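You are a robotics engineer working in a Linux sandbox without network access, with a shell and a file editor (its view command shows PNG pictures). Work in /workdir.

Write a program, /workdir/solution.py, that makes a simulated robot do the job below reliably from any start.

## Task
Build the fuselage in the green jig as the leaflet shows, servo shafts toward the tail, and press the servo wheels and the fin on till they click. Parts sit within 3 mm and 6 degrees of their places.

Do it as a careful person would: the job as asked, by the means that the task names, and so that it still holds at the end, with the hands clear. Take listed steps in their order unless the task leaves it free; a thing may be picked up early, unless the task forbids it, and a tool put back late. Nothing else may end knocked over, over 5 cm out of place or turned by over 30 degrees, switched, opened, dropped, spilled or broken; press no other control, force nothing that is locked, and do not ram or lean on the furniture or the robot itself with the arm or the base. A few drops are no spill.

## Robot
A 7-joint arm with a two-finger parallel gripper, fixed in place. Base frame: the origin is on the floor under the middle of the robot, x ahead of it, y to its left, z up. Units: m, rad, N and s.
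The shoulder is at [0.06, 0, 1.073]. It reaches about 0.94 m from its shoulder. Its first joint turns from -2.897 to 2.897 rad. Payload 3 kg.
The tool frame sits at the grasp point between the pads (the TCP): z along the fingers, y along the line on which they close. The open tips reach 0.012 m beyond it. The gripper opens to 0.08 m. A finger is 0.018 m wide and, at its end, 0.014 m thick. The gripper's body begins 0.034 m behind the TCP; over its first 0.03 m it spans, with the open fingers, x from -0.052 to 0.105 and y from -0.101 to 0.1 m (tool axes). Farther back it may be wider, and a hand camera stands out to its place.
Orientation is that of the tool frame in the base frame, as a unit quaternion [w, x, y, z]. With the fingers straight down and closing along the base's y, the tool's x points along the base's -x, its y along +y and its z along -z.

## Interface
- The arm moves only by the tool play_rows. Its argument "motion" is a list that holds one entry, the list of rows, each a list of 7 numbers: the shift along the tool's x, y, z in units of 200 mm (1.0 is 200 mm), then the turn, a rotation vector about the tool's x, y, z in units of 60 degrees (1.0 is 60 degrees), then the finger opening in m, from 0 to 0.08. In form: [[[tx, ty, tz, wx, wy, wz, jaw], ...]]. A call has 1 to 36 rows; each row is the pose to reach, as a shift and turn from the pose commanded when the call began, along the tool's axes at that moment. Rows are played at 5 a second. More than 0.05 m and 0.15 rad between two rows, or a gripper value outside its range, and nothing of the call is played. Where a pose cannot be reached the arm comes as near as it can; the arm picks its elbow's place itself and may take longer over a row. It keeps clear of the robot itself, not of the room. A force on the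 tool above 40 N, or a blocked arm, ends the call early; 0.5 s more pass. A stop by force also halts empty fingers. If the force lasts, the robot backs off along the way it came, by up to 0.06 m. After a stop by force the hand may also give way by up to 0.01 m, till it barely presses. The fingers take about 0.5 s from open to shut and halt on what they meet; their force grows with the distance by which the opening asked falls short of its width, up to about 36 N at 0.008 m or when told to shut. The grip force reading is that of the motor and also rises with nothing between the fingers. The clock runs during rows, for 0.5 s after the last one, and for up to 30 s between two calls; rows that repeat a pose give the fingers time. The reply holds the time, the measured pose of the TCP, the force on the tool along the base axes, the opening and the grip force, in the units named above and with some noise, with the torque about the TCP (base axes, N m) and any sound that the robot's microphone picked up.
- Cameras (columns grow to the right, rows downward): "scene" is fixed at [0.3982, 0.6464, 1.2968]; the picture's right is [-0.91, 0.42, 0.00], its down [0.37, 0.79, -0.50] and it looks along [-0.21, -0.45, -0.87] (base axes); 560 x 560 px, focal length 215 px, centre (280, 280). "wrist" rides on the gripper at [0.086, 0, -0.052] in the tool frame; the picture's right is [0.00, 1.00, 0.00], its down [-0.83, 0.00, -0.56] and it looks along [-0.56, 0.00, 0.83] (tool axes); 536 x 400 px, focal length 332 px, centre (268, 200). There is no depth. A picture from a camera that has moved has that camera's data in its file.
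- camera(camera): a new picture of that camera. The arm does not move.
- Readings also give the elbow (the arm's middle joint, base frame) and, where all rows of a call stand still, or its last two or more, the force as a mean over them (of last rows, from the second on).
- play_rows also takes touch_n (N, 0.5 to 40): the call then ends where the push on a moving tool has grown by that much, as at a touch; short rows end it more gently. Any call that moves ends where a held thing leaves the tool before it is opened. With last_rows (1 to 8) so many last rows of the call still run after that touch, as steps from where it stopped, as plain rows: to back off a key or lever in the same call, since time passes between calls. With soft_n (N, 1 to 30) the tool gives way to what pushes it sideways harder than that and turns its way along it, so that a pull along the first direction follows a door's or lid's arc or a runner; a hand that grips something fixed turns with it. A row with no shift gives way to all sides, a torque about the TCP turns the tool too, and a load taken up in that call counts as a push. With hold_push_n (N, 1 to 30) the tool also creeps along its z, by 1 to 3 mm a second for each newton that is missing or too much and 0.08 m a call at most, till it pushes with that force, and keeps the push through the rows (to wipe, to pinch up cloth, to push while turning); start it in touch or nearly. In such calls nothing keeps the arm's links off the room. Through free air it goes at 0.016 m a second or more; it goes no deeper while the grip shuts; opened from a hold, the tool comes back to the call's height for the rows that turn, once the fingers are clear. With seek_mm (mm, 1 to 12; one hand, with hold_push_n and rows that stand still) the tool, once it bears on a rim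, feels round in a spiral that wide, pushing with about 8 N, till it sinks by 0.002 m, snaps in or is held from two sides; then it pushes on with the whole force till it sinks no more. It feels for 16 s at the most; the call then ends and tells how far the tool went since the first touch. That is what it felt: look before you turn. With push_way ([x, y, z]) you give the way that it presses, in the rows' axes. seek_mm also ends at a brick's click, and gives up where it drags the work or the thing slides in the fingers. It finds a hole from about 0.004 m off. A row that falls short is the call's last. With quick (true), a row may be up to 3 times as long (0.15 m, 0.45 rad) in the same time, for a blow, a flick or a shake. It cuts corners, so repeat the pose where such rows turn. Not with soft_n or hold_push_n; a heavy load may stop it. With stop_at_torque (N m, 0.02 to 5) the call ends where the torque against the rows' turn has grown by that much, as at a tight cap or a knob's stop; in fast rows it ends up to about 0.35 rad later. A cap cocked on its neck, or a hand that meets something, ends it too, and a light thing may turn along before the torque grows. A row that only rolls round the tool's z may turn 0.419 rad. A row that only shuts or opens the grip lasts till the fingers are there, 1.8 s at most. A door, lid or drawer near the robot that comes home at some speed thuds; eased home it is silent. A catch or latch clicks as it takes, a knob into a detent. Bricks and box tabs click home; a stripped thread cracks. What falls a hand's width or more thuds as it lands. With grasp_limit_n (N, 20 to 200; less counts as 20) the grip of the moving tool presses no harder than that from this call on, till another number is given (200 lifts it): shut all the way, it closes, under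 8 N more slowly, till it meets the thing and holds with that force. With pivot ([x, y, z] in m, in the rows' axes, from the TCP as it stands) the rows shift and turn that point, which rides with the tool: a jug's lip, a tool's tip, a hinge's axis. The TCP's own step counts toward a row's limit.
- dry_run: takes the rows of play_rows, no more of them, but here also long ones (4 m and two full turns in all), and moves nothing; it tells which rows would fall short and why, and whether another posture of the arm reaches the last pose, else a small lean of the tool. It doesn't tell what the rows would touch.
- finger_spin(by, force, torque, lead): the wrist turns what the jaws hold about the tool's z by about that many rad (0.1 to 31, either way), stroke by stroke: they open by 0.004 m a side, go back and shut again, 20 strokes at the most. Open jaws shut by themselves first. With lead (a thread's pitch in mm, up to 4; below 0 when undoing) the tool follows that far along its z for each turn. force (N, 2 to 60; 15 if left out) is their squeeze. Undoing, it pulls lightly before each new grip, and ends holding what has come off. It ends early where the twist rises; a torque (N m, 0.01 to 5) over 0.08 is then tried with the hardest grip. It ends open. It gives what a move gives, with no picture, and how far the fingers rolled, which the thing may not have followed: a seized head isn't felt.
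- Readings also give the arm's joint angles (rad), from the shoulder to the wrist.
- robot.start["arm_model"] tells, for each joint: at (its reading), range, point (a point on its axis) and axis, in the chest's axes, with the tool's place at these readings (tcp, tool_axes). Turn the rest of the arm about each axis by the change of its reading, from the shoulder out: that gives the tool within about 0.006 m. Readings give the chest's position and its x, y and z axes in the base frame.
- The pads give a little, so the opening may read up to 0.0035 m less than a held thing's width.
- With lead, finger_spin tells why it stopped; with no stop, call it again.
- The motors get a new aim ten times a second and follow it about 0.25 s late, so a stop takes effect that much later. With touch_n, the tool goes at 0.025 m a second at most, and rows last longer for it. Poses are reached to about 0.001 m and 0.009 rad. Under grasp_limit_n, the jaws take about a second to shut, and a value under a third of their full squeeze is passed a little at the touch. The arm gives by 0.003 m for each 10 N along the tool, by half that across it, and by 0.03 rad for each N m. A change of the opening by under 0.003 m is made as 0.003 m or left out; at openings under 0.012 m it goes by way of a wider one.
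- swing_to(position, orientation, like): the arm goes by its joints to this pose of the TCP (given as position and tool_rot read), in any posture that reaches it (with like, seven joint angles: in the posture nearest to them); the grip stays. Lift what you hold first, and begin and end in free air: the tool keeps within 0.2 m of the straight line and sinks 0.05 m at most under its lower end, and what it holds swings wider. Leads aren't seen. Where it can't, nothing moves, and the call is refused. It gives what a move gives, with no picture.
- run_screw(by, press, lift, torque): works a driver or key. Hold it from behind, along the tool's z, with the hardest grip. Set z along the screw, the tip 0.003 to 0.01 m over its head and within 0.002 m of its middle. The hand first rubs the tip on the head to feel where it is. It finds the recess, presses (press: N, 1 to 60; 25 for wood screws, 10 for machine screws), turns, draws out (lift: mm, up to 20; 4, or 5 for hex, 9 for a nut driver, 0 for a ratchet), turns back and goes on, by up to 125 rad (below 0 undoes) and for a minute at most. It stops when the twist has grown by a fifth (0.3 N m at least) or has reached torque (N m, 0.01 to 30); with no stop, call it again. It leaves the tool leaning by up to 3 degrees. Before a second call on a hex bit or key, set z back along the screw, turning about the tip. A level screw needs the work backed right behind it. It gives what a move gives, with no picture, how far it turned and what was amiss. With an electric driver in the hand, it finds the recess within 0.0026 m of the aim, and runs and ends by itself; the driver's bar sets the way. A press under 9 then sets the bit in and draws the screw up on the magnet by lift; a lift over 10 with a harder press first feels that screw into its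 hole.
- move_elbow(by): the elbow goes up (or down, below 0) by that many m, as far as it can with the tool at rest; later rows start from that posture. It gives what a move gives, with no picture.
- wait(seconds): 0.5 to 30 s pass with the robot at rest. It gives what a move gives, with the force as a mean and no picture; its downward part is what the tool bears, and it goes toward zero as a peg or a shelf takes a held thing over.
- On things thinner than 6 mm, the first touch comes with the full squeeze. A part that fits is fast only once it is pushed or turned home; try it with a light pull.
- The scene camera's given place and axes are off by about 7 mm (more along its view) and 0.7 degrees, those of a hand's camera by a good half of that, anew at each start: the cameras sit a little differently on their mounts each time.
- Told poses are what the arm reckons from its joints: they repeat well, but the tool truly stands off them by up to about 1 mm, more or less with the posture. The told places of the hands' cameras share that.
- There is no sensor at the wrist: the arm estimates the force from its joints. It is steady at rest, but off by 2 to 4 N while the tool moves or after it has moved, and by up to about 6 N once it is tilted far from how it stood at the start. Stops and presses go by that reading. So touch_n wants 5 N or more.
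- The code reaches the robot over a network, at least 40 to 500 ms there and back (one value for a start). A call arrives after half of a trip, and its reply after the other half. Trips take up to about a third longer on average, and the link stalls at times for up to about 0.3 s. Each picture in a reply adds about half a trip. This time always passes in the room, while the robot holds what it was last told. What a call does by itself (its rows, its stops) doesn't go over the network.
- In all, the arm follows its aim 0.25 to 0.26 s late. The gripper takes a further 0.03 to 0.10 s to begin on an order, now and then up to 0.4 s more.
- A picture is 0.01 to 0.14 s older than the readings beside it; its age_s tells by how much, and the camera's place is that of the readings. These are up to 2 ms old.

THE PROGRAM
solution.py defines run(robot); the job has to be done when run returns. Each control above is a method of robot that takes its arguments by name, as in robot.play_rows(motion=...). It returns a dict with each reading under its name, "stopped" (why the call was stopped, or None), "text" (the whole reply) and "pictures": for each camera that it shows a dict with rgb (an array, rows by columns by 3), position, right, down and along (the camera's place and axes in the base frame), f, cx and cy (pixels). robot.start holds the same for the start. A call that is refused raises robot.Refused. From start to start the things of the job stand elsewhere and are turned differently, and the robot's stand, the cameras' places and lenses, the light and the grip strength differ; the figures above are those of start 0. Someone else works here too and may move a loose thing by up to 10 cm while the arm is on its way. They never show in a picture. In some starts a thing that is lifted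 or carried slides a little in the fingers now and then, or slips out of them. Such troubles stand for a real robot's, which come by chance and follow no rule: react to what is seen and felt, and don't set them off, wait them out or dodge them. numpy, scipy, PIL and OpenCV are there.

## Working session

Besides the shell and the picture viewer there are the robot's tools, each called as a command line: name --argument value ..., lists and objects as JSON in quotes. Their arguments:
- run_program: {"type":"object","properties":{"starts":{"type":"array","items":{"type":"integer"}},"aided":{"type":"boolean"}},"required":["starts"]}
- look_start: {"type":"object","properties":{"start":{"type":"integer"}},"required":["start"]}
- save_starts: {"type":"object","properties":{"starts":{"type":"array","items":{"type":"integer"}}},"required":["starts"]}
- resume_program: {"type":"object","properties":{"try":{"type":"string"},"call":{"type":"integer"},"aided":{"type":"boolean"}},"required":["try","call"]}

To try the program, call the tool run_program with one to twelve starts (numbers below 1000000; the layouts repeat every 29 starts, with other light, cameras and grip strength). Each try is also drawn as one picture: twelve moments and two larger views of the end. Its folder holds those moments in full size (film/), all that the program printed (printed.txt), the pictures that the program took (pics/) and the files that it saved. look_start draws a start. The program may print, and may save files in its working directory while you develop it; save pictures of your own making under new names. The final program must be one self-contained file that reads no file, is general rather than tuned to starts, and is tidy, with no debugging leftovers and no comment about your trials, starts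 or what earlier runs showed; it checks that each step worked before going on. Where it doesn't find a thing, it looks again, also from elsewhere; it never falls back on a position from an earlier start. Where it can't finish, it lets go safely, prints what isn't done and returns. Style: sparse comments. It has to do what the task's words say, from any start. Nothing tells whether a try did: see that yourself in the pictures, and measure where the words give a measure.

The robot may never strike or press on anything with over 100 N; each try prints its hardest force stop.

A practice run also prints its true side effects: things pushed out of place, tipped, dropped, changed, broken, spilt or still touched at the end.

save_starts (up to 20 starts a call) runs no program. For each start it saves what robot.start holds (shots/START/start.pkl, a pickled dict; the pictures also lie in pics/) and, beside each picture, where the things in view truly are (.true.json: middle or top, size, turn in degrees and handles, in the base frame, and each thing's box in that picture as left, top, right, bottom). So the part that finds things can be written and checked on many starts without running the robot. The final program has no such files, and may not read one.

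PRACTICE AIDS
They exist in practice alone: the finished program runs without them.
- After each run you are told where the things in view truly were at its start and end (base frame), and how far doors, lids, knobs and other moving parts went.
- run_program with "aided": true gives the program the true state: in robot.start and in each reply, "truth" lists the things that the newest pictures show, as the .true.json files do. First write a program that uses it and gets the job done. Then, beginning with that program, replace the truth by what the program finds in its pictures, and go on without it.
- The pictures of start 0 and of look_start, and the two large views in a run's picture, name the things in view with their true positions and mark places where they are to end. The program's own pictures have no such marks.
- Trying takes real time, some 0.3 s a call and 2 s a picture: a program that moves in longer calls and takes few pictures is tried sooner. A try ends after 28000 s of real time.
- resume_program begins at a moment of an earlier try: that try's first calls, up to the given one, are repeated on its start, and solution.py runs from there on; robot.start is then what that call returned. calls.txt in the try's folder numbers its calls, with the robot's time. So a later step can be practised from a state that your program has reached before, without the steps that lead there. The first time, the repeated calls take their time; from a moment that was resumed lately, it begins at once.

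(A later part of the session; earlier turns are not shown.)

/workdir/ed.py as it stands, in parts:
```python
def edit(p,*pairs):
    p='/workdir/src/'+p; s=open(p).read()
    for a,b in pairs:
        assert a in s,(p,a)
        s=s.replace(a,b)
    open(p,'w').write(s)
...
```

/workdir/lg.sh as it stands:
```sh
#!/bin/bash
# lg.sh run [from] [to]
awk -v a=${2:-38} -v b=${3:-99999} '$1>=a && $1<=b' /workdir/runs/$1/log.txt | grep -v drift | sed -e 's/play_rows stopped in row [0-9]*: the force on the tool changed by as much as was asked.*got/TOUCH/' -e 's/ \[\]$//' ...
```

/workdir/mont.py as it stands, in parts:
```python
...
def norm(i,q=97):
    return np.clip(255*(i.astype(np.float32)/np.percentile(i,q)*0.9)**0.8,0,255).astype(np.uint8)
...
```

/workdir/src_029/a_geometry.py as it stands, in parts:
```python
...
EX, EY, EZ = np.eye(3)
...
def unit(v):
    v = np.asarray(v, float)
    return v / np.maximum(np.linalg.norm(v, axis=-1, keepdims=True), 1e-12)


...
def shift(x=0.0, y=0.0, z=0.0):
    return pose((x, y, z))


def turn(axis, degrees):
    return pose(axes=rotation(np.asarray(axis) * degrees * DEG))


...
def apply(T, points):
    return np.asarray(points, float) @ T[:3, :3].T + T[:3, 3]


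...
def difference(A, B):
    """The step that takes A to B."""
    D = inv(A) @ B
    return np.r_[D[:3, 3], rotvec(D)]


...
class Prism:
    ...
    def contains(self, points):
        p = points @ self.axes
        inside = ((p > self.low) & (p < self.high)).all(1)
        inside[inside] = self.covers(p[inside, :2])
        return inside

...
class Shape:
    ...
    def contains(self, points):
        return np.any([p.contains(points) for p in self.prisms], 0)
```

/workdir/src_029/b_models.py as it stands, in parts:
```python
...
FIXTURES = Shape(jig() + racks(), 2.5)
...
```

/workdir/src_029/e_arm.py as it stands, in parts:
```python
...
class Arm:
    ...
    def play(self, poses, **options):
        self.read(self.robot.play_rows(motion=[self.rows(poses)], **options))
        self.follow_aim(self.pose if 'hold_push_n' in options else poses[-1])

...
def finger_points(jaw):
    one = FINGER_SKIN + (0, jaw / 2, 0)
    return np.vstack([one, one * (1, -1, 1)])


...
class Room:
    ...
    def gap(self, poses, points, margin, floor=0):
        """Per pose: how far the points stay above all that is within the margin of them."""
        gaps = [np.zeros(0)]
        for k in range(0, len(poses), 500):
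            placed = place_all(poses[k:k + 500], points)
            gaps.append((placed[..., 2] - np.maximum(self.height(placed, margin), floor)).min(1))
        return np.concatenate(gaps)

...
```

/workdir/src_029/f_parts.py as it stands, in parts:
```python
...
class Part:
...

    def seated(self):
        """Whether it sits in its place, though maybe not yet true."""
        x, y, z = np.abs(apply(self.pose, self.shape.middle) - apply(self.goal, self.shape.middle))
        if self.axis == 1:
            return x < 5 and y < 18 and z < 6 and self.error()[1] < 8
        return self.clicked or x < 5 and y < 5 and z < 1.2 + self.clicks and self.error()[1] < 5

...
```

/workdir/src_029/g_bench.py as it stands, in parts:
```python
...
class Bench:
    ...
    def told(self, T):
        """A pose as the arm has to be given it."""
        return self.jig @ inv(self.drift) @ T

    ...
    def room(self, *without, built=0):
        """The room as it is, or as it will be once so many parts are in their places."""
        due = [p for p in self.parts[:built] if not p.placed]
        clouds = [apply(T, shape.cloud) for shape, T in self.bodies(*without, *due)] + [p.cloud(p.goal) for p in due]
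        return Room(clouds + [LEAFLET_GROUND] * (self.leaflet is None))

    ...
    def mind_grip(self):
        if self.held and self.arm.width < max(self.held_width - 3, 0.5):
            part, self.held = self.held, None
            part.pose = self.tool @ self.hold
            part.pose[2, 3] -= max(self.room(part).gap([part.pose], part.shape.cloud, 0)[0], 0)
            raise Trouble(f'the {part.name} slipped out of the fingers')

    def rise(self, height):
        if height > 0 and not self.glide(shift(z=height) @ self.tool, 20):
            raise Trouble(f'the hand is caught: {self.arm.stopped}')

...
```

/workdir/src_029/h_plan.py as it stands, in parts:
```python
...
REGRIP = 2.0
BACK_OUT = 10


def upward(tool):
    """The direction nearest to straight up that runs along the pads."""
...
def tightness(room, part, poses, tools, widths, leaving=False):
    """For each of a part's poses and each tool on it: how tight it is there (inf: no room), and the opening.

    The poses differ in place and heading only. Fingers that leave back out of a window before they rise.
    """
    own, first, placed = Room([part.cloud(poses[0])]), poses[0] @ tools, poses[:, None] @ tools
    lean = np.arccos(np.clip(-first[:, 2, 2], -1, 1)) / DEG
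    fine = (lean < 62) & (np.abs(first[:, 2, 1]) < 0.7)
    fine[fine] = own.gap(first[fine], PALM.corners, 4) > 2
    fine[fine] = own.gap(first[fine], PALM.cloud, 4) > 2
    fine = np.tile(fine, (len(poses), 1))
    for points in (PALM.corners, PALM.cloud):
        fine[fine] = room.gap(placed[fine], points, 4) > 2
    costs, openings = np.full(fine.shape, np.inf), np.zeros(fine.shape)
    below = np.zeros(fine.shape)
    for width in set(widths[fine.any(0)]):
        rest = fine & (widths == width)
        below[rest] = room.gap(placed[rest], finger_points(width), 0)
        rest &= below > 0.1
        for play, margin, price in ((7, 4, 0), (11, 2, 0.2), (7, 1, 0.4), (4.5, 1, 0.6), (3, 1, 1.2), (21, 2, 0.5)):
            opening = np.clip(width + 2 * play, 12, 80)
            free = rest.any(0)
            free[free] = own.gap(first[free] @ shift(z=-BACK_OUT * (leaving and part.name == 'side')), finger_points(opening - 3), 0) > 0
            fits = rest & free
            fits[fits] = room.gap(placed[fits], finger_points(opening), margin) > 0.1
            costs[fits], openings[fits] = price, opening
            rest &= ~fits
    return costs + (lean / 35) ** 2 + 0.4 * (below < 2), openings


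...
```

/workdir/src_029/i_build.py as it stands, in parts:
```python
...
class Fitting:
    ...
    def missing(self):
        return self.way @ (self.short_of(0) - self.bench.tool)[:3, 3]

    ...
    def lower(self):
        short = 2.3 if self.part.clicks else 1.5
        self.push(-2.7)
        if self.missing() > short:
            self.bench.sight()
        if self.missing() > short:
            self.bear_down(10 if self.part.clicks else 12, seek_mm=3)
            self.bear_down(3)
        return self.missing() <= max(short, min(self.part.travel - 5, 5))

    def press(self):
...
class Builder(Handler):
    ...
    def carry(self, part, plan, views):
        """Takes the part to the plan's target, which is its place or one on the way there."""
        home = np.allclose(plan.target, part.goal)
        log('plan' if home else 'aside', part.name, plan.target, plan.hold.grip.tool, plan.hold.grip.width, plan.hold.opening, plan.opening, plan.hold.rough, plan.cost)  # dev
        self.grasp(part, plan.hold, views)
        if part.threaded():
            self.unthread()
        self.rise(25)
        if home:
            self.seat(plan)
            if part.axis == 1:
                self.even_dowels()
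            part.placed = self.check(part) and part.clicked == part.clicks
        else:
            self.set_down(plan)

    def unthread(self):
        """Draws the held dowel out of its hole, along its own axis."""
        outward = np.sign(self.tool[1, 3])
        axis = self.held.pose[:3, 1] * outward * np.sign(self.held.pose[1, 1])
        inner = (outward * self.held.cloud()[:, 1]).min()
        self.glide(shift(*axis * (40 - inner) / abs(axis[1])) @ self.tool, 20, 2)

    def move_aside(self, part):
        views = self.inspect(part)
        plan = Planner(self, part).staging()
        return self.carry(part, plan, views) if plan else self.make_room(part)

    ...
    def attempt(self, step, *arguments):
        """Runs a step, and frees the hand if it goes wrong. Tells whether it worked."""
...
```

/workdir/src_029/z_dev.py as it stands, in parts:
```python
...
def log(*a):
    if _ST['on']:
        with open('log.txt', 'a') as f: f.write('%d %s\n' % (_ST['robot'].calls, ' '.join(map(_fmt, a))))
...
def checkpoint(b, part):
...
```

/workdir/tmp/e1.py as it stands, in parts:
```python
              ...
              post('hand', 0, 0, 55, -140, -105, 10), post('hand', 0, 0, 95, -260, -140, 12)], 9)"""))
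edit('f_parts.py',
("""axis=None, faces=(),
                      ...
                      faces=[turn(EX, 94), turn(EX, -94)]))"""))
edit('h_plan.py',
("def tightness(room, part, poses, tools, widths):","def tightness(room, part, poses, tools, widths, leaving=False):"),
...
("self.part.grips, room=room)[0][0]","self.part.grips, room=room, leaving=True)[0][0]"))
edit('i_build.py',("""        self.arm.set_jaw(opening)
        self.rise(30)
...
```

```bash
cd /workdir && for s in 111 112 113 114 115 116 117 118 119 120 121 122; do echo -n "$s: "; awk '/=====/{p=$3} (p==12||p==13||p==18) && /pushed|bore|snap/{ if($2=="pushed") printf " | %s P%s",p,$3; else if ($2=="bore") { if ($0 ~ /seek/) printf " S%s",$6; else if ($3>=15) printf " %s:%s",$3,$5} else printf " *"}' runs/029_start$s/log.txt | cut -c1-330; echo; done; W=140 ./lg.sh 029_start112 1130 1174 | grep -v drift
```

```text
111:  | 12 P1.09 15:-0.51 * 20:-1.11 | 13 P1.75 * 15:-0.55 | 18 P1.23 15:0.73 * 20:-0.47

112:  | 12 P1.16 15:0.06 * 20:-1.04 | 13 P0.93 * 15:-0.96 | 18 P13.90 S4.53 | 18 P13.50 S4.83 | 18 P4.76 S3.79 | 18 P1.74 15:1.24 * 20:0.24

113:  | 12 P1.25 15:-0.15 * 20:-1.15 | 13 P0.35 15:-0.65 * 20:-1.55 | 18 P1.63 15:1.73 20:1.43 * 25:-0.07 15:-0.07

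114:  | 12 P0.78 15:-0.82 * 20:-1.42 | 13 P0.86 15:-0.14 * 20:-1.14 | 18 P3.40 S2.57 15:2.37 20:2.07 * 25:0.87 15:1.07

115:  | 12 P0.89 15:-0.01 * 20:-1.21 | 13 P0.84 * 15:-1.45 | 18 P2.08 15:1.68 20:1.38 * 25:0.28 15:0.48

116:  | 12 P1.29 * 15:-0.61 | 13 P0.81 * 15:-1.48 | 18 P2.73 S1.69 15:1.59 * 20:0.39

117:  | 12 P1.25 * 15:-0.75 | 13 P1.11 * 15:-0.89 | 18 P1.31 15:0.81 * 20:-0.39

118:  | 12 P1.08 15:-0.12 * 20:-1.22 | 13 P1.26 15:0.06 * 20:-0.84 | 18 P1.56 15:1.16 20:0.96 * 25:0.16 15:0.26

119:  | 12 P1.35 15:-0.15 * 20:-1.05 | 13 P1.85 15:0.45 * 20:-0.55 | 18 P2.53 S1.77 15:1.28 * 20:0.38

120:  | 12 P0.31 15:-1.99 * 20:-2.39 | 13 P2.60 S1.96 | 13 P2.57 S2.15 | 13 P3.00 S2.26 | 13 P1.48 15:0.18 * 20:-0.62 | 18 P2.15 15:1.65 * 20:0.35

121:  | 12 P0.99 15:-0.32 * 20:-1.22 | 13 P0.85 * 15:-1.06 | 18 P2.17 15:1.77 * 20:0.37

122:  | 12 P0.81 * 15:-1.19 | 13 P1.07 15:-0.33 * 20:-1.33 | 18 P2.06 15:1.26 * 20:0.16

1130 check tailplane .87 .70 [.5 .2 .1|0 .1 0]
1131 ===== 18 fin clock 1811.70 cpu 100.07 real 2247.92
1138 find fin (599.7 115.0 4.2|-.4 .1 -.1) .72 .62 .97 2
1138 plan fin (465.0 0 55.0|0 0 0) (8.0 0 53.0|180.0 0 180.0) 4 18.00 18.00 False .48
1144 pre-grasp .81 .64 [0 0 .3|.1 -.4 .4]
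1146 down False False 57.48 [.9, -.2, -.5] [.3 .3 .1|-.1 -.2 -.1]
1148 gripped 3.40 4 [.8, .9, -.2] [.2 .4 -.1|.2 .1 -.1]
1154   firm .39 .08 slid .62 .30 9.62
1154 in hand True [-.7 0 9.5|-.2 -.8 .1]
1154 base boom .74 [.2 -.1 -.1|.2 0 .1]
1157   firm .66 .35 slid .69 .36 1.45
1157 in hand False [-.2 0 .2|0 -.4 0]
1157 base boom .75 [.3 -.1 -.1|.2 0 .1]
1158 lined up [-.4 .4 -3.7|0 .3 -.1]
1159 !! play_rows TOUCH 
1159 pushed 13.90 [.4, -.2, .1] [.6 .1 -13.9|-.2 .1 .2]
1161   firm .69 .31 slid .74 .34 1.87
1161 in hand False [0 0 .2|0 -.1 0]
1162 bore 10 {'seek_mm': 3} 4.53 [1.8, .9, 5.8] [0 -1.8 -4.5|-.1 -.2 .6]
1163 bore 3 {} 4.73 [.9, .6, 3.1] [.6 -1.2 -4.7|0 0 -.4]
1164 bore 4 {} 4.73 [.9, .8, 3.2] [.6 -.8 -4.7|-.1 .2 -.2]
1167   firm .66 .38 slid .73 .39 2.59
1167 in hand False [.7 0 .4|0 .9 0]
1167 base boom .67 [.3 -.4 -.1|.2 .1 0]
1170   firm .67 .38 slid .74 .41 2.62
1170 in hand False [.7 0 .3|0 .8 0]
1170 base boom .69 [.2 -.3 -.1|.2 .1 0]
1171 lined up [-.9 .6 -2.5|0 0 .1]
1172 !! play_rows TOUCH 
1172 pushed 13.50 [.5, 1.3, 1.1] [.1 -.1 -13.5|-.3 .3 .1]
1174   firm .67 .37 slid .73 .40 2.99
1174 in hand False [.8 0 .4|0 1.0 0]
```

```bash
cd /workdir && cat show.py | head -40; python3 show.py 029_start112 "c in (1154,1157,1161,1183)" 2 2 0 2>&1 | tail -3
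```

```text
"""show.py run 'python filter on n (c=call, l=label, p=part index)' [cols] [scale] [crop] [all]"""
exec(open('/workdir/dev.py').read())
a=sys.argv; ims=[];lab=[]
cols=int(a[3]) if len(a)>3 else 4; s=float(a[4]) if len(a)>4 else 1.5; cr=int(a[5]) if len(a)>5 else 400; mode=a[6] if len(a)>6 else ''
for run in a[1].split(','):
  for n in notes(run):
    if not eval(a[2],dict(c=n['call'],l=n['label'],p=n['part'])): continue
    i=n['part']; b=[(KIT()[i].shape,n['poses'][i])] if n['poses'][i] is not None else []
    for v in note_views(n):
        if mode=='all': im=draw(v,note_bodies(n),s,None)
        elif mode=='raw': im=draw(v,b,s,cr or None,note_bodies(n,i),None)
        else: im=draw(v,b,s,cr or None,note_bodies(n,i))
        ims.append(im); lab.append('%s %d %s'%(run.split('start')[-1],n['call'],n['label']))
mont(ims,cols,'/workdir/tmp/a.png',lab); print(len(ims))
4
```

View /workdir/tmp/a.png

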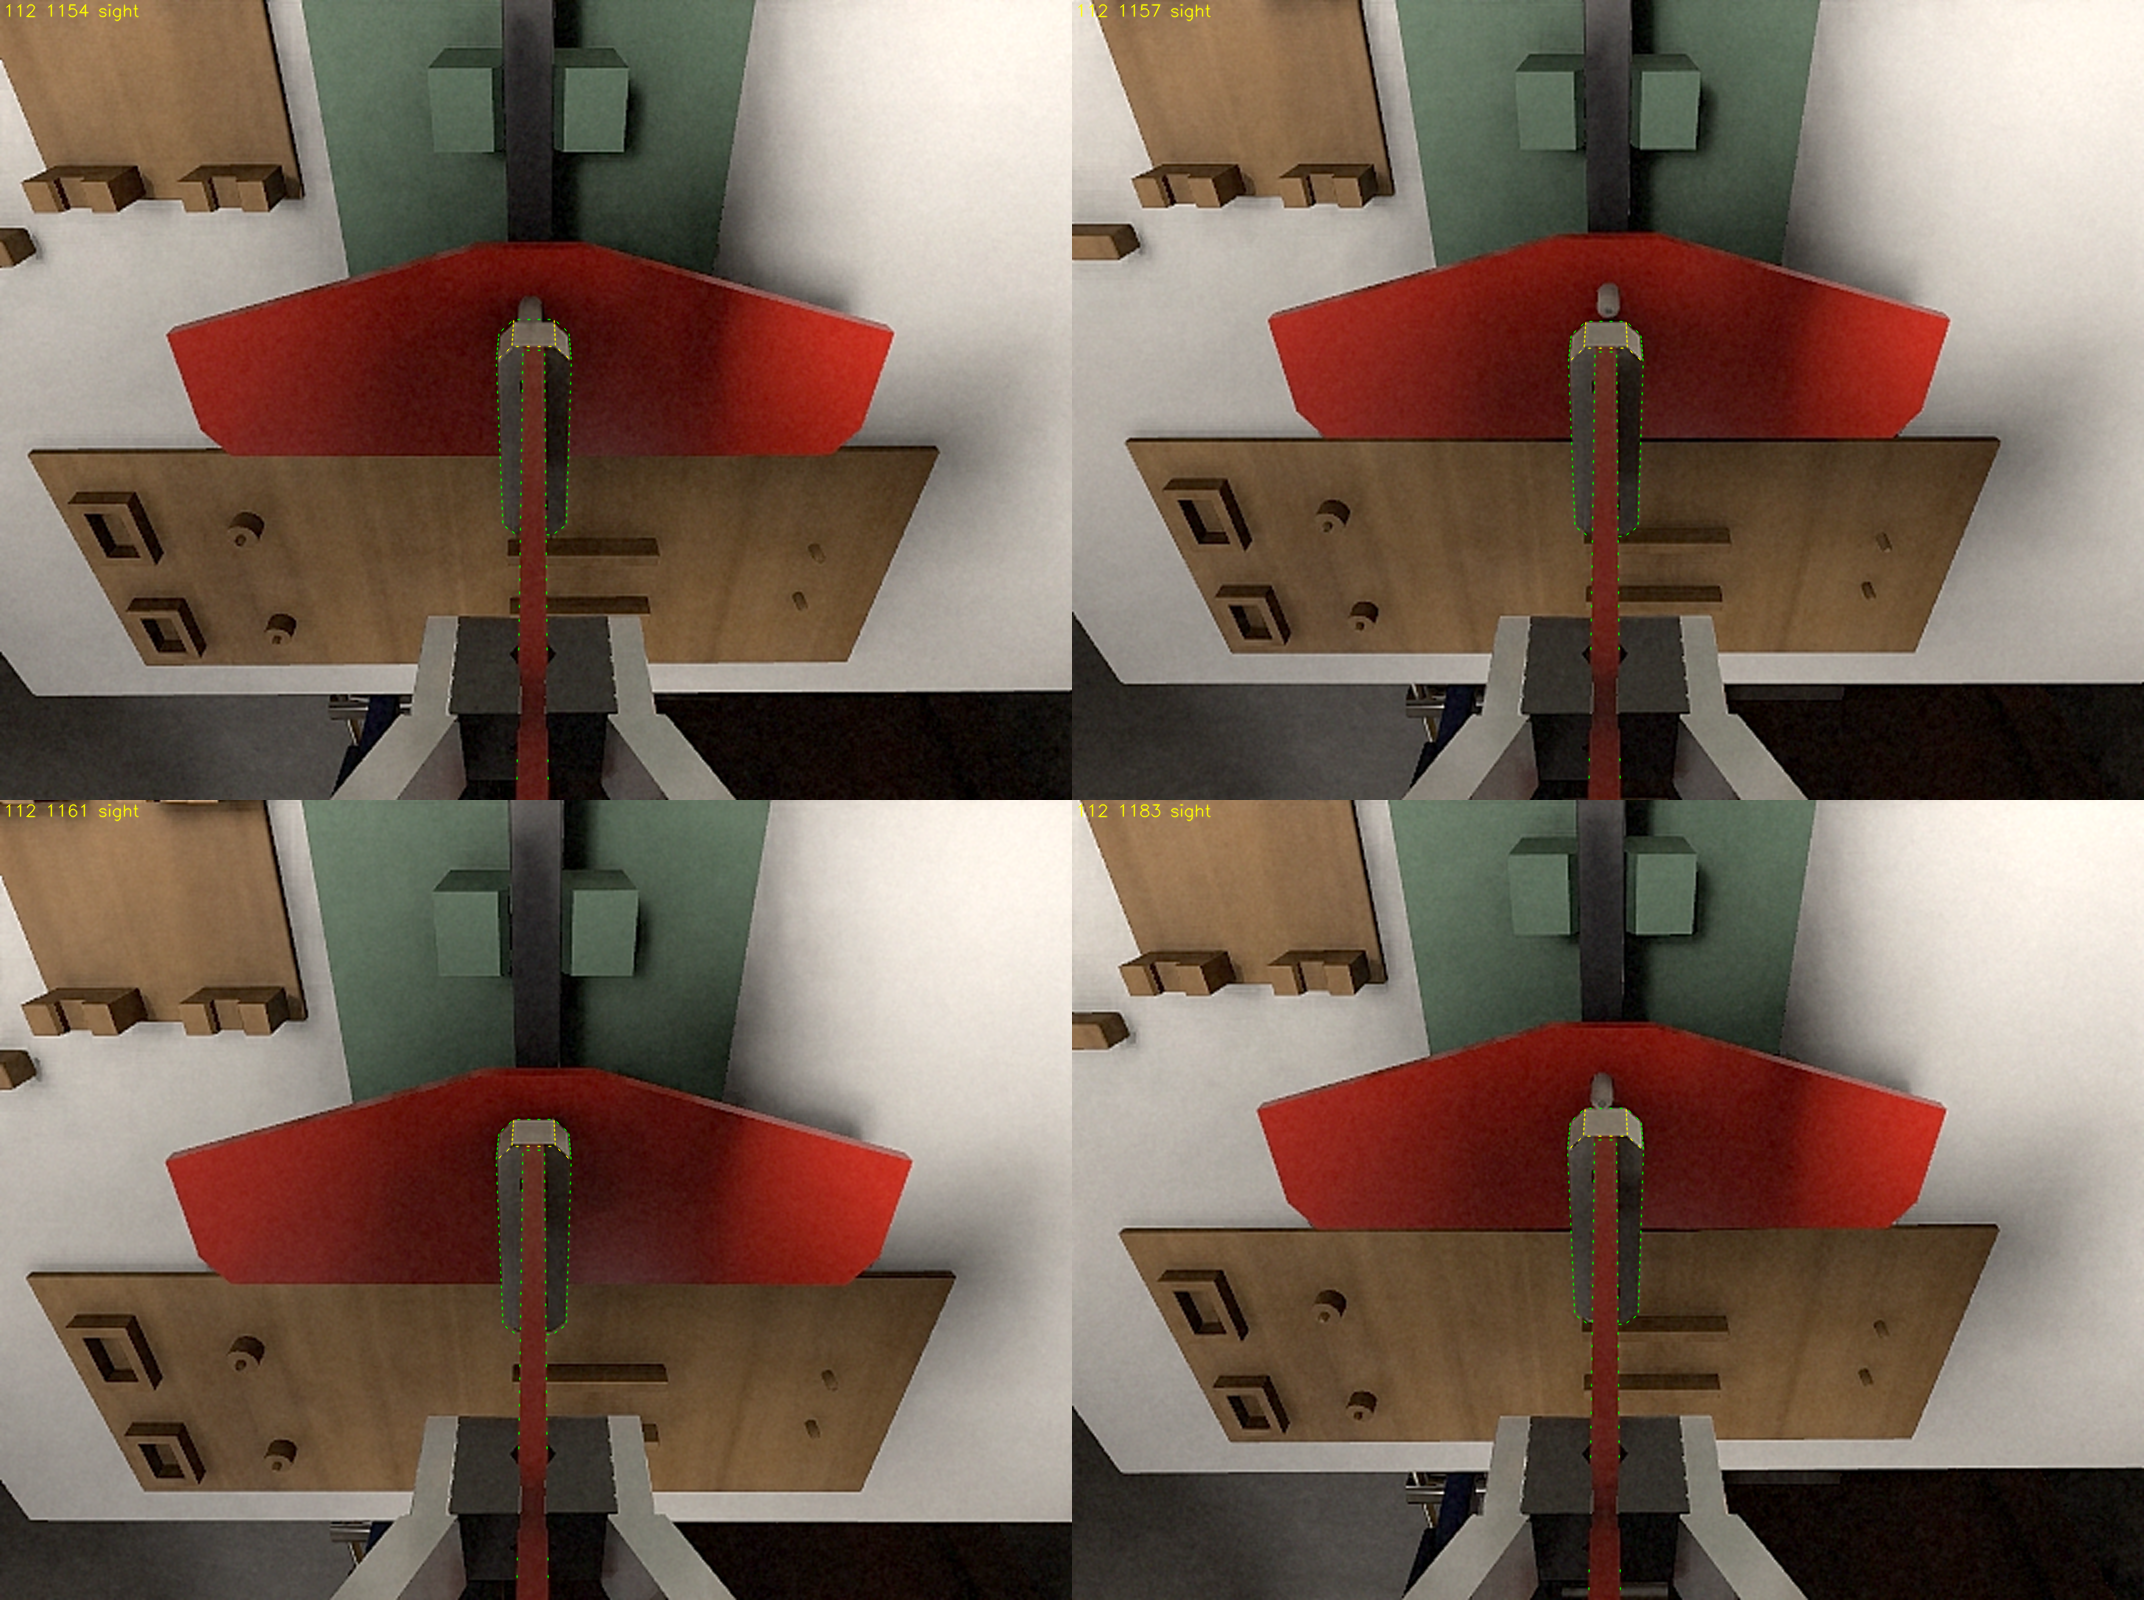

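```bash
cd /workdir && W=150 ./lg.sh 029_start119 68 150 | grep -v "drift\|firm"; echo; W=150 ./lg.sh 029_start119 375 425 | grep -v "drift\|firm"; echo; grep -A22 "=====.*18 fin" runs/029_start111/log.txt | tail -1; grep "check receiver\|check dowel\|astray\|check battery" runs/029_start111/log.txt | cut -c1-120
```

```text
68 !! play_rows TOUCH 
68 set down [.4 -.2 -.7|0 .4 0]
71 ===== 0 battery clock 139.30 cpu 32.14 real 237.24
81 find battery (627.0 -224.7 16.0|-4.2 0 .2) .53 .60 .77 2
81 plan battery (45.0 0 35.0|0 0 0) (0 -1.6 8.9|90.0 -10.0 180.0) 62.00 76.00 76.00 False .89
86 pre-grasp .65 .56 [0 .5 -.3|.9 0 -.2]
88 !! play_rows TOUCH 
88 down False True 41.61 [-.1, 1.8, -1.0] [-2.2 .3 16.6|-.4 0 0]
88 TROUBLE the fingers met something by the battery 
90 ===== 0 battery clock 170.20 cpu 33.94 real 267.02
99 find battery (627.4 -224.4 15.8|-4.5 .1 0) .49 .56 .72 2
99 plan battery (45.0 0 35.0|0 0 0) (2.6 0 14.8|0 10.0 180.0) 22.00 36.00 36.00 False .91
106 pre-grasp .46 .52 [-1.4 -.1 -.6|.1 .8 0]
108 down False False 30.16 [-1.9, .3, 1.2] [.6 -.2 -.5|-.1 .2 -.2]
110 gripped 21.50 22.00 [-1.0, -.1, 1.1] [.1 0 -.3|-.1 .2 -.2]
114 !! play_rows the held thing left the tool 
114 TROUBLE the battery slipped out of the fingers 
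117 ===== 0 battery clock 233.60 cpu 35.81 real 331.93
124 find battery (143.3 -116.4 10.9|166.9 0 -90.0) .55 .23 .65 2
132 find battery (143.3 -116.3 10.8|-13.1 -.2 90.1) .60 .55 .82 2
132 aside battery (580.0 220.0 19.1|-120.0 0 25.0) (0 16.1 13.5|90.0 50.0 180.0) 62.00 68.00 76.00 False 9.20
137 pre-grasp .70 .34 [-.1 .9 .4|2.5 -.2 .2]
139 down False False 27.22 [-.5, 2.2, 1.1] [-.2 -.3 .4|-.1 0 .2]
141 gripped 61.40 62.00 [-.1, 2.0, 2.6] [-.3 -.3 .2|.2 -.1 -.2]
147 in hand False [-.4 .1 -.1|.1 .4 -.3]
149 set down [-.3 -1.1 -1.1|.1 .1 0]

376 in hand False [-.1 0 -.2|0 .3 .1]
377 lined up [.2 0 -.2|-.1 .2 .3]
379 pushed -.26 [-2.2, -.4, 2.1] [.2 -.4 .3|0 0 0]
379 centre [-.4, .2, 0]
387 check low former .67 .75 [.4 0 .6|.4 -.1 0]
388 ===== 6 side clock 723.50 cpu 67.46 real 941.30
395 find side (122.0 -145.2 6.0|5.1 0 0) .76 .78 1.07 2
395 plan side (135.0 31.0 16.0|0 0 0) (-20.0 0 58.0|0 0 180.0) 3 17.00 17.00 False .94
400 pre-grasp .75 .67 [-.1 -.1 .4|-.1 .2 0]
402 down False False 63.69 [-1.0, 1.4, 2.3] [-.1 0 -.2|0 .2 -.2]
404 gripped 2.90 3 [-.6, 1.4, 0] [0 -.2 -.1|0 -.3 .1]
405 !! play_rows TOUCH 
405 TROUBLE the hand is caught: stopped in row 1: the force on the tool changed by as much as was asked; the commanded pose now lies on the row's line
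410 in hand True [0 .1 -5.8|0 .5 0]
412 !! play_rows TOUCH 
412 set down [.4 -.1 6.9|0 .3 -.2]
416 ===== 6 side clock 779.10 cpu 71.91 real 1029.16
425 find side (205.5 160.3 -.3|-.3 -.1 0) .78 .90 1.14 2
425 plan side (135.0 31.0 16.0|0 0 0) (-20.0 0 58.0|0 0 180.0) 3 17.00 17.00 False .94

1256 check dowel 0.42 0.69 [-0.1 -2.7 -0.6|0.1 -0.0 -0.0]
109 check battery 0.56 0.68 [-0.3 -0.2 -0.2|0.1 -0.2 0.5]
181 check receiver 0.55 0.73 [0.9 -0.1 -0.1|-0.1 0.8 -0.1]
862 check dowel 0.48 0.82 [-0.5 0.2 -0.4|0.1 -0.0 -0.3]
989 check dowel 0.48 0.81 [-0.2 0.2 -0.4|-0.1 -0.0 0.3]
1256 check battery 0.38 -0.51 [-1.2 0.9 -0.2|0.5 -0.1 -0.9]
1256 check receiver 0.47 0.57 [1.3 3.2 -0.2|9.2 -0.8 -0.7]
1256 check dowel 0.48 0.71 [-0.3 -1.7 -0.7|-0.2 0.0 -0.0]
1256 check dowel 0.42 0.69 [-0.1 -2.7 -0.6|0.1 -0.0 -0.0]
1256 astray ['receiver', 'dowel']
1316 check dowel 0.50 0.83 [-0.1 -0.5 -0.4|-0.0 -0.0 0.2]
1339 check battery 0.39 -0.50 [0.3 -1.4 0.7|-0.2 -0.7 0.9]
1339 check receiver 0.49 0.41 [0.7 0.2 -0.8|-0.4 1.1 -0.4]
1339 check dowel 0.48 0.75 [-0.1 -0.9 -0.5|-0.2 0.0 -0.1]
1339 check dowel 0.45 0.75 [0.0 -0.3 -0.5|0.0 -0.0 -0.1]
1339 astray []
```

```bash
cd /workdir && W=170 ./lg.sh 029_start115 290 720 | grep "aside\|plan\|TROUBLE\|find\|gripped\|set down\|!!\|down\|=====" | grep -v "TOUCH" | cut -c1-165
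```

```text
298 ===== 5 low former clock 599.50 cpu 51.16 real 752.47
305 find low former (209.2 104.7 3.0|-90.0 -.8 .1) .59 .64 .84 2
305 plan low former (270.0 0 5.0|0 0 0) (0 0 49.0|0 0 180.0) 58.40 72.40 67.40 False 5.10
312 down False False 52.52 [.9, .8, 1.3] [.1 .4 .1|-.1 -.3 -.1]
314 gripped 57.40 58.40 [.9, .8, 1.4] [.1 .3 .3|-.1 -.3 -.1]
317 !! play_rows the held thing left the tool 
317 TROUBLE the low former slipped out of the fingers 
320 ===== 5 low former clock 634.50 cpu 52.59 real 781.70
328 find low former (235.1 86.3 1.8|-89.8 65.0 0) .53 .93 .90 2
328 aside low former (-106.8 -25.5 4.7|-150.0 0 15.0) (-14.1 0 42.5|0 -55.0 180.0) 58.40 72.40 72.40 True 14.30
335 down False False 33.03 [1.0, .8, 2.3] [.3 .2 .4|-.1 .1 0]
337 gripped .00 58.40 [1.0, 1.0, 1.4] [.2 0 .2|.2 -.1 0]
338 TROUBLE the grip on the low former failed 
340 ===== 5 low former clock 676.40 cpu 61.92 real 818.44
349 find low former (208.6 91.3 5.2|-90.8 73.3 1.9) .54 .91 .90 2
355 find low former (208.5 90.7 6.4|-90.4 73.5 2.0) .56 .88 .91 2
355 aside low former (-179.5 -125.0 1.5|0 90.0 0) (-14.0 0 37.4|0 -75.0 180.0) 58.40 72.40 72.40 False 20.47
362 down False False 30.43 [1.4, 1.5, 2.1] [-.3 0 0|.1 .3 -.2]
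364 gripped 57.10 58.40 [1.6, 1.5, 1.4] [-.4 .3 .1|-.3 -.2 .3]
372 set down [0 .2 -.3|0 -.2 .1]
375 ===== 5 low former clock 756.50 cpu 68.71 real 908.45
384 find low former (-180.2 -125.2 1.6|161.8 89.9 161.9) .55 .87 .90 2
392 find boom (114.9 -97.9 24.8|0 -.2 2.3) .66 .80 .98 2
392 aside boom (-80.0 -35.0 8.0|-90.0 0 0) (-100.0 0 6.0|0 0 180.0) 10 32.00 24.00 False 6.69
400 down False False 30.50 [.7, 0, 1.5] [.2 .1 -.2|-.1 -.1 .1]
402 gripped 9.20 10 [.9, 0, 1.6] [.2 -.1 -.2|-.1 -.1 .1]
410 set down [-.1 -.7 .4|-.1 -.3 .1]
413 ===== 5 low former clock 849.00 cpu 94.23 real 1025.80
422 find low former (-180.5 -125.1 1.6|178.8 90.0 178.8) .54 .87 .89 2
430 find boom (-80.8 -34.8 6.8|-89.7 .6 -2.0) .69 .82 1.01 2
430 aside boom (-80.0 160.0 8.0|-90.0 0 0) (21.7 0 9.8|0 10.0 180.0) 10 24.00 24.00 False 5.50
437 down False False 16.73 [2.7, 2.1, 1.5] [.4 1.2 .1|-.1 .1 -.1]
439 gripped 9.20 10 [2.7, 2.1, 1.6] [.4 1.2 .1|-.1 .1 -.1]
447 set down [-1.4 -.8 -1.2|-.1 .7 .1]
450 ===== 5 low former clock 930.90 cpu 110.35 real 1119.71
462 find low former (-180.2 -124.9 1.6|156.2 89.8 156.3) .55 .87 .89 2
462 aside low former (-110.0 -95.0 0|-120.0 0 0) (-14.0 0 41.2|0 -60.0 180.0) 58.40 72.40 72.40 False 12.50
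470 down True True 14.91 [2.2, 1.1, 1.4] [-.5 .5 -.5|.1 .1 .1]
473 gripped 57.10 58.40 [1.4, 2.2, .3] [.2 .5 .4|0 .2 0]
481 set down [.1 -.2 -.1|0 0 -.1]
485 ===== 5 low former clock 1003.80 cpu 113.81 real 1204.13
496 find low former (-110.5 -95.5 -.2|-120.2 -.1 -.1) .63 .91 1.00 2
496 plan low former (270.0 0 5.0|0 0 0) (0 -22.0 45.0|90.0 0 180.0) 3 17.00 17.00 False .64
507 down False False 44.85 [1.2, 1.3, .9] [-.4 -.1 .2|-.2 .1 0]
509 gripped 2.20 3 [1.3, 1.3, .7] [-.3 -.1 -.1|-.2 .1 0]
532 ===== 6 side clock 1099.50 cpu 116.20 real 1321.97
539 find side (116.9 -153.0 5.8|-.1 -.1 .1) .72 .78 1.03 2
539 plan side (135.0 31.0 16.0|0 0 0) (-20.0 0 58.0|0 0 180.0) 3 17.00 17.00 False .94
546 down False False 63.66 [1.1, 2.4, 2.3] [.2 .3 -.2|0 0 -.2]
548 gripped 2.90 3 [1.0, 2.3, 2.6] [.2 .3 -.2|0 0 -.2]
551 !! play_rows the held thing left the tool 
551 TROUBLE the side slipped out of the fingers 
554 ===== 6 side clock 1133.20 cpu 117.92 real 1362.35
563 find side (116.5 -116.1 5.4|-2.0 .1 58.9) .63 .89 .98 2
570 find side (116.4 -116.1 5.6|-2.0 .1 58.9) .64 .87 .99 2
570 aside side (520.0 -9.6 20.3|-90.0 -8.0 0) (45.0 13.9 25.6|90.0 45.0 180.0) 34 40.00 48.00 False 13.76
579 down False False 31.03 [1.3, 0, .4] [-.1 0 .4|0 0 0]
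581 gripped 32.90 34 [1.5, -.2, .8] [-.1 -.1 .5|-.1 0 -.1]
589 set down [-.6 .4 -4.1|.2 .6 0]
593 ===== 6 side clock 1218.90 cpu 124.68 real 1458.33
604 find side (534.2 -10.2 1.5|-90.0 0 58.8) .72 .93 1.09 2
604 aside side (520.0 59.6 20.3|-90.0 8.0 0) (45.0 13.7 26.9|90.0 40.0 180.0) 34 48.00 48.00 False 11.71
612 down False False 26.65 [.6, 1.5, 1.3] [.2 -.1 -.2|.1 0 0]
614 gripped 32.90 34 [1.2, 1.0, 2.0] [0 -.2 -.1|-.1 0 0]
622 set down [-.1 .2 -3.8|0 -.4 .1]
626 ===== 6 side clock 1283.30 cpu 128.49 real 1518.79
638 find side (520.0 59.1 .3|-89.9 0 0) .70 .77 1.01 2
638 plan side (135.0 31.0 16.0|0 0 0) (0 0 58.0|0 0 180.0) 3 17.00 17.00 False .95
645 down False False 58.10 [1.8, .7, 1.4] [-.2 -.3 -.3|-.1 .2 -.1]
647 gripped 2.50 3 [1.8, .8, 1.7] [-.1 0 .1|-.1 .2 -.1]
667 ===== 7 side clock 1369.10 cpu 131.61 real 1645.06
675 find side (85.7 -223.1 2.3|4.5 -.9 .1) .74 .83 1.07 2
675 plan side (135.0 -31.0 16.0|0 0 0) (-20.0 0 58.0|0 0 180.0) 3 17.00 17.00 False 1.01
682 down False False 60.06 [.7, 1.4, .5] [-.1 -.4 .2|-.2 .1 0]
684 gripped 2.90 3 [1.0, 1.1, .3] [0 -.4 .5|.1 -.1 0]
705 ===== 8 boom clock 1435.80 cpu 134.65 real 1763.53
713 find boom (-81.0 161.3 7.3|-89.9 .8 -.4) .71 .82 1.04 2
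```

```bash
cd /workdir && python3 - <<'EOF'
from ed import *
edit('h_plan.py',("""((7, 4, 0), (11, 2, 0.2), (7, 1, 0.4), (4.5, 1, 0.6), (3, 1, 1.2), (21, 2, 0.5)):""","""PLAYS[:-1] if leaving else PLAYS:"""),
("BACK_OUT = 10\n","BACK_OUT = 10\n# play of each finger, room around it, price\nPLAYS = ((7, 4, 0), (11, 2, 0.2), (7, 1, 0.4), (4.5, 1, 0.6), (3, 1, 1.2), (21, 2, 0.5))\n"),
("""            fits[fits] = room.gap(placed[fits], finger_points(opening), margin) > 0.1
""","""            fits[fits] = room.gap(placed[fits], finger_points(opening), margin) > 0.1
            fits[fits] = room.gap(placed[fits], finger_points(width + play), 0) > 0.1
"""))
edit('f_parts.py',("""    def seated(self):""","""    def way_out(self):
        \"\"\"The shortest level shift that frees it from a fixture on which it is wedged, or None.\"\"\"
        core = apply(self.pose, self.shape.skin - 1.3 * self.shape.skin_normal)[::5]
        if FIXTURES.contains(core).mean() < 0.04:
            return None
        ways = (length * turn(EZ, yaw)[:3, 0] for length in range(2, 50, 2) for yaw in range(0, 360, 30))
        return next((way for way in ways if not FIXTURES.contains(core + way).any()), None)

    def seated(self):"""))
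edit('i_build.py',("""        return self.missing() <= max(short, min(self.part.travel - 5, 5))
""","""        travel = self.part.travel
        return self.missing() <= (min(travel - 1, 6) if self.part.clicks else np.clip(travel - 5, short, 5))
"""),
("""            self.unthread()
        self.rise(25)
""","""            self.unthread()
        elif self.setbacks and part.way_out() is not None:
            self.work_loose(part.way_out())
        self.rise(25)
"""),
("""    def move_aside(self, part):""","""    def work_loose(self, way):
        \"\"\"Draws the held part sideways with a steady pull for as long as it follows.\"\"\"
        start, direction, gone = self.tool, unit(way), [0.0]
        while gone[-1] < np.linalg.norm(way) + 2 and (len(gone) < 6 or gone[-1] > gone[-5] + 0.3):
            rows = [self.told(shift(*gone[-1] * direction) @ start)] * 36
            self.arm.play(rows, hold_push_n=30 if len(gone) > 1 else 10, push_way=list(map(float, direction @ start[:3, :3])))
            self.mind_grip()
            gone.append(direction @ (self.tool - start)[:3, 3])
            log('loose', gone[-1], self.arm.force, self.arm.width, difference(start, self.tool))  # dev

    def move_aside(self, part):"""))
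EOF
cat > tmp/p.py <<'EOF'
def dev_build(b):
    try:
        for k in range(3):
            checkpoint(b, b.parts[9])
            log('way out', b.parts[9].way_out())
            if b.attempt(b.move_aside, b.parts[9]): break
    except _Stop: pass
    return True
EOF
python3 build.py tmp/p.py; ls runs/020_start65/state* | head -3
```

```text
2567 lines
runs/020_start65/state0037.pkl
runs/020_start65/state0063.pkl
runs/020_start65/state0099.pkl
```

resume_program --try "020_start65" --call 37 --aided true

```text
start 65: the program ran to its end; ended at 449 s after 86 calls; force stops 0; side effects: none; picture: runs/030_start65/film.png
truly, at the start (base frame, m): forked former middle [0.292, 0.641, 0.781], turned 45.0 degrees; firewall middle [0.371, 0.562, 0.772], turned 45.0 degrees; low former middle [0.45, 0.483, 0.768], turned 45.0 degrees; window former middle [0.529, 0.404, 0.781], turned 45.0 degrees; nose hatch middle [0.624, 0.342, 0.754], turned -45.0 degrees; wing dowel middle [0.433, 0.182, 0.759], turned 45.0 degrees; wing dowel middle [0.461, 0.21, 0.759], turned 45.0 degrees; fuselage side middle [0.171, 0.334, 0.779], turned -45.0 degrees; fuselage side middle [0.203, 0.366, 0.779], turned -45.0 degrees; tail boom middle [0.225, 0.502, 0.77], turned -60.0 degrees; tailplane middle [0.388, 0.106, 0.754], turned 43.0 degrees; micro servo middle [0.502, 0.137, 0.756], turned -129.0 degrees; micro servo middle [0.469, -0.011, 0.756], turned -103.0 degrees; small battery middle [0.653, 0.06, 0.76], turned -159.0 degrees; receiver middle [0.818, 0.383, 0.761], turned -40.0 degrees; servo plate middle [0.569, 0.221, 0.757], turned 129.0 degrees
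truly, at the end (base frame, m): forked former middle [0.292, 0.641, 0.781], turned 45.0 degrees; firewall middle [0.371, 0.562, 0.772], turned 45.0 degrees; low former middle [0.45, 0.483, 0.768], turned 45.0 degrees; window former middle [0.529, 0.404, 0.781], turned 45.0 degrees; nose hatch middle [0.624, 0.342, 0.754], turned -45.0 degrees; wing dowel middle [0.433, 0.182, 0.759], turned 45.0 degrees; wing dowel middle [0.461, 0.21, 0.759], turned 45.0 degrees; fuselage side middle [0.171, 0.334, 0.779], turned -45.0 degrees; fuselage side middle [0.203, 0.366, 0.779], turned -45.0 degrees; tail boom middle [0.225, 0.502, 0.77], turned -60.0 degrees; tailplane middle [0.388, 0.106, 0.754], turned 43.0 degrees; micro servo middle [0.502, 0.137, 0.756], turned -129.0 degrees; micro servo middle [0.469, -0.011, 0.756], turned -103.0 degrees; small battery middle [0.653, 0.06, 0.76], turned -159.0 degrees; receiver middle [0.818, 0.383, 0.761], turned -40.0 degrees; servo plate middle [0.083, 0.545, 0.741], turned 15.0 degrees
Setback: the servo plate slipped out of the fingers
```

```bash
cd /workdir && W=160 ./lg.sh 030_start65 | grep -v "drift\|firm" | awk '!/loose/ || ++n%4==1'
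```

```text
38 ===== 9 servo plate clock 75.60 cpu 2.21 real 29.36
38 way out [26.0, 0, 0]
45 find servo plate (478.5 3.4 17.3|-5.8 -.1 0) .65 .90 .86 2
45 aside servo plate (-95.0 -110.0 1.5|120.0 0 0) (0 26.8 12.5|-90.0 10.0 180.0) 52 74.00 66.00 False 6.28
50 pre-grasp .78 .89 [0 .1 -.4|.1 -.8 0]
52 !! play_rows TOUCH 
52 down True True 29.68 [-1.4, -1.2, 1.6] [.3 .2 .1|.3 -.1 .2]
55 gripped 50.60 52 [-2.0, .3, 1.1] [.3 .1 1.1|.1 -.2 -.3]
56 !! play_rows the held thing left the tool 
56 TROUBLE the servo plate slipped out of the fingers 
59 ===== 9 servo plate clock 115.00 cpu 9.75 real 55.24
59 way out [26.0, 0, 0]
68 find servo plate (478.5 3.5 17.4|-5.9 -.2 -.1) .68 .88 .90 2
68 aside servo plate (-95.0 -110.0 1.5|60.0 0 0) (0 -20.0 11.1|-90.0 0 180.0) 52 66.00 66.00 False 6.27
76 pre-grasp .75 .80 [0 .1 -.4|.2 -.8 0]
78 !! play_rows TOUCH 
78 down True True 28.63 [.2, -.1, 2.0] [-.1 -.4 .5|-.3 .1 .1]
81 gripped 50.60 52 [-1.4, -.4, 2.6] [-.2 0 .6|-.2 .1 .1]
82 loose .28 [-8.5, 4.8, 4.0] 50.60 [0 .3 .1|-.1 0 0]
86 loose 2.69 [-22.6, 19.2, 4.1] 50.80 [.6 2.6 .1|.2 -.2 .1]
90 loose 4.45 [-21.5, 21.5, 3.6] 50.80 [.8 4.4 0|0 0 -.1]
94 loose 6.58 [-19.1, 22.5, 2.5] 50.80 [.6 6.6 -.2|-.1 .1 .4]
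98 loose 8.91 [-20.2, 22.0, 2.1] 51.00 [.5 8.9 .1|.1 .1 -.1]
102 loose 13.22 [-22.5, 21.0, 2.8] 50.80 [1.7 13.1 0|-.1 .1 0]
106 loose 16.76 [-20.4, 22.3, 3.3] 50.80 [1.9 16.7 0|-.1 0 .3]
110 loose 21.21 [-17.9, 23.4, 2.5] 50.80 [2.4 21.1 .2|0 0 0]
119 in hand True [-.2 -.5 -1.5|-3.0 -.6 .2]
121 !! play_rows TOUCH 
121 set down [0 .2 2.3|0 .1 .2]
```

```bash
cd /workdir && W=160 ./lg.sh 030_start65 108 122 | grep -v "drift"
```

```text
108 loose 19.45 [-20.2, 21.6, 3.4] 50.80 [2.3 19.3 .3|.1 0 .1]
109 loose 20.22 [-17.6, 23.2, 2.4] 50.80 [2.4 20.1 .2|0 0 0]
110 loose 21.21 [-17.9, 23.4, 2.5] 50.80 [2.4 21.1 .2|0 0 0]
111 loose 22.77 [-18.9, 25.7, 2.5] 50.60 [2.4 22.6 .1|0 .1 .1]
112 loose 23.55 [-18.2, 24.2, 2.0] 50.60 [2.1 23.5 0|0 .1 0]
113 loose 48.22 [-.5, 1.1, .2] 50.60 [1.9 48.3 .2|-.2 -.2 -.5]
119   firm .70 .89 slid .74 .88 .68
119 in hand True [-.2 -.5 -1.5|-3.0 -.6 .2]
121 !! play_rows TOUCH 
121 set down [0 .2 2.3|0 .1 .2]
```

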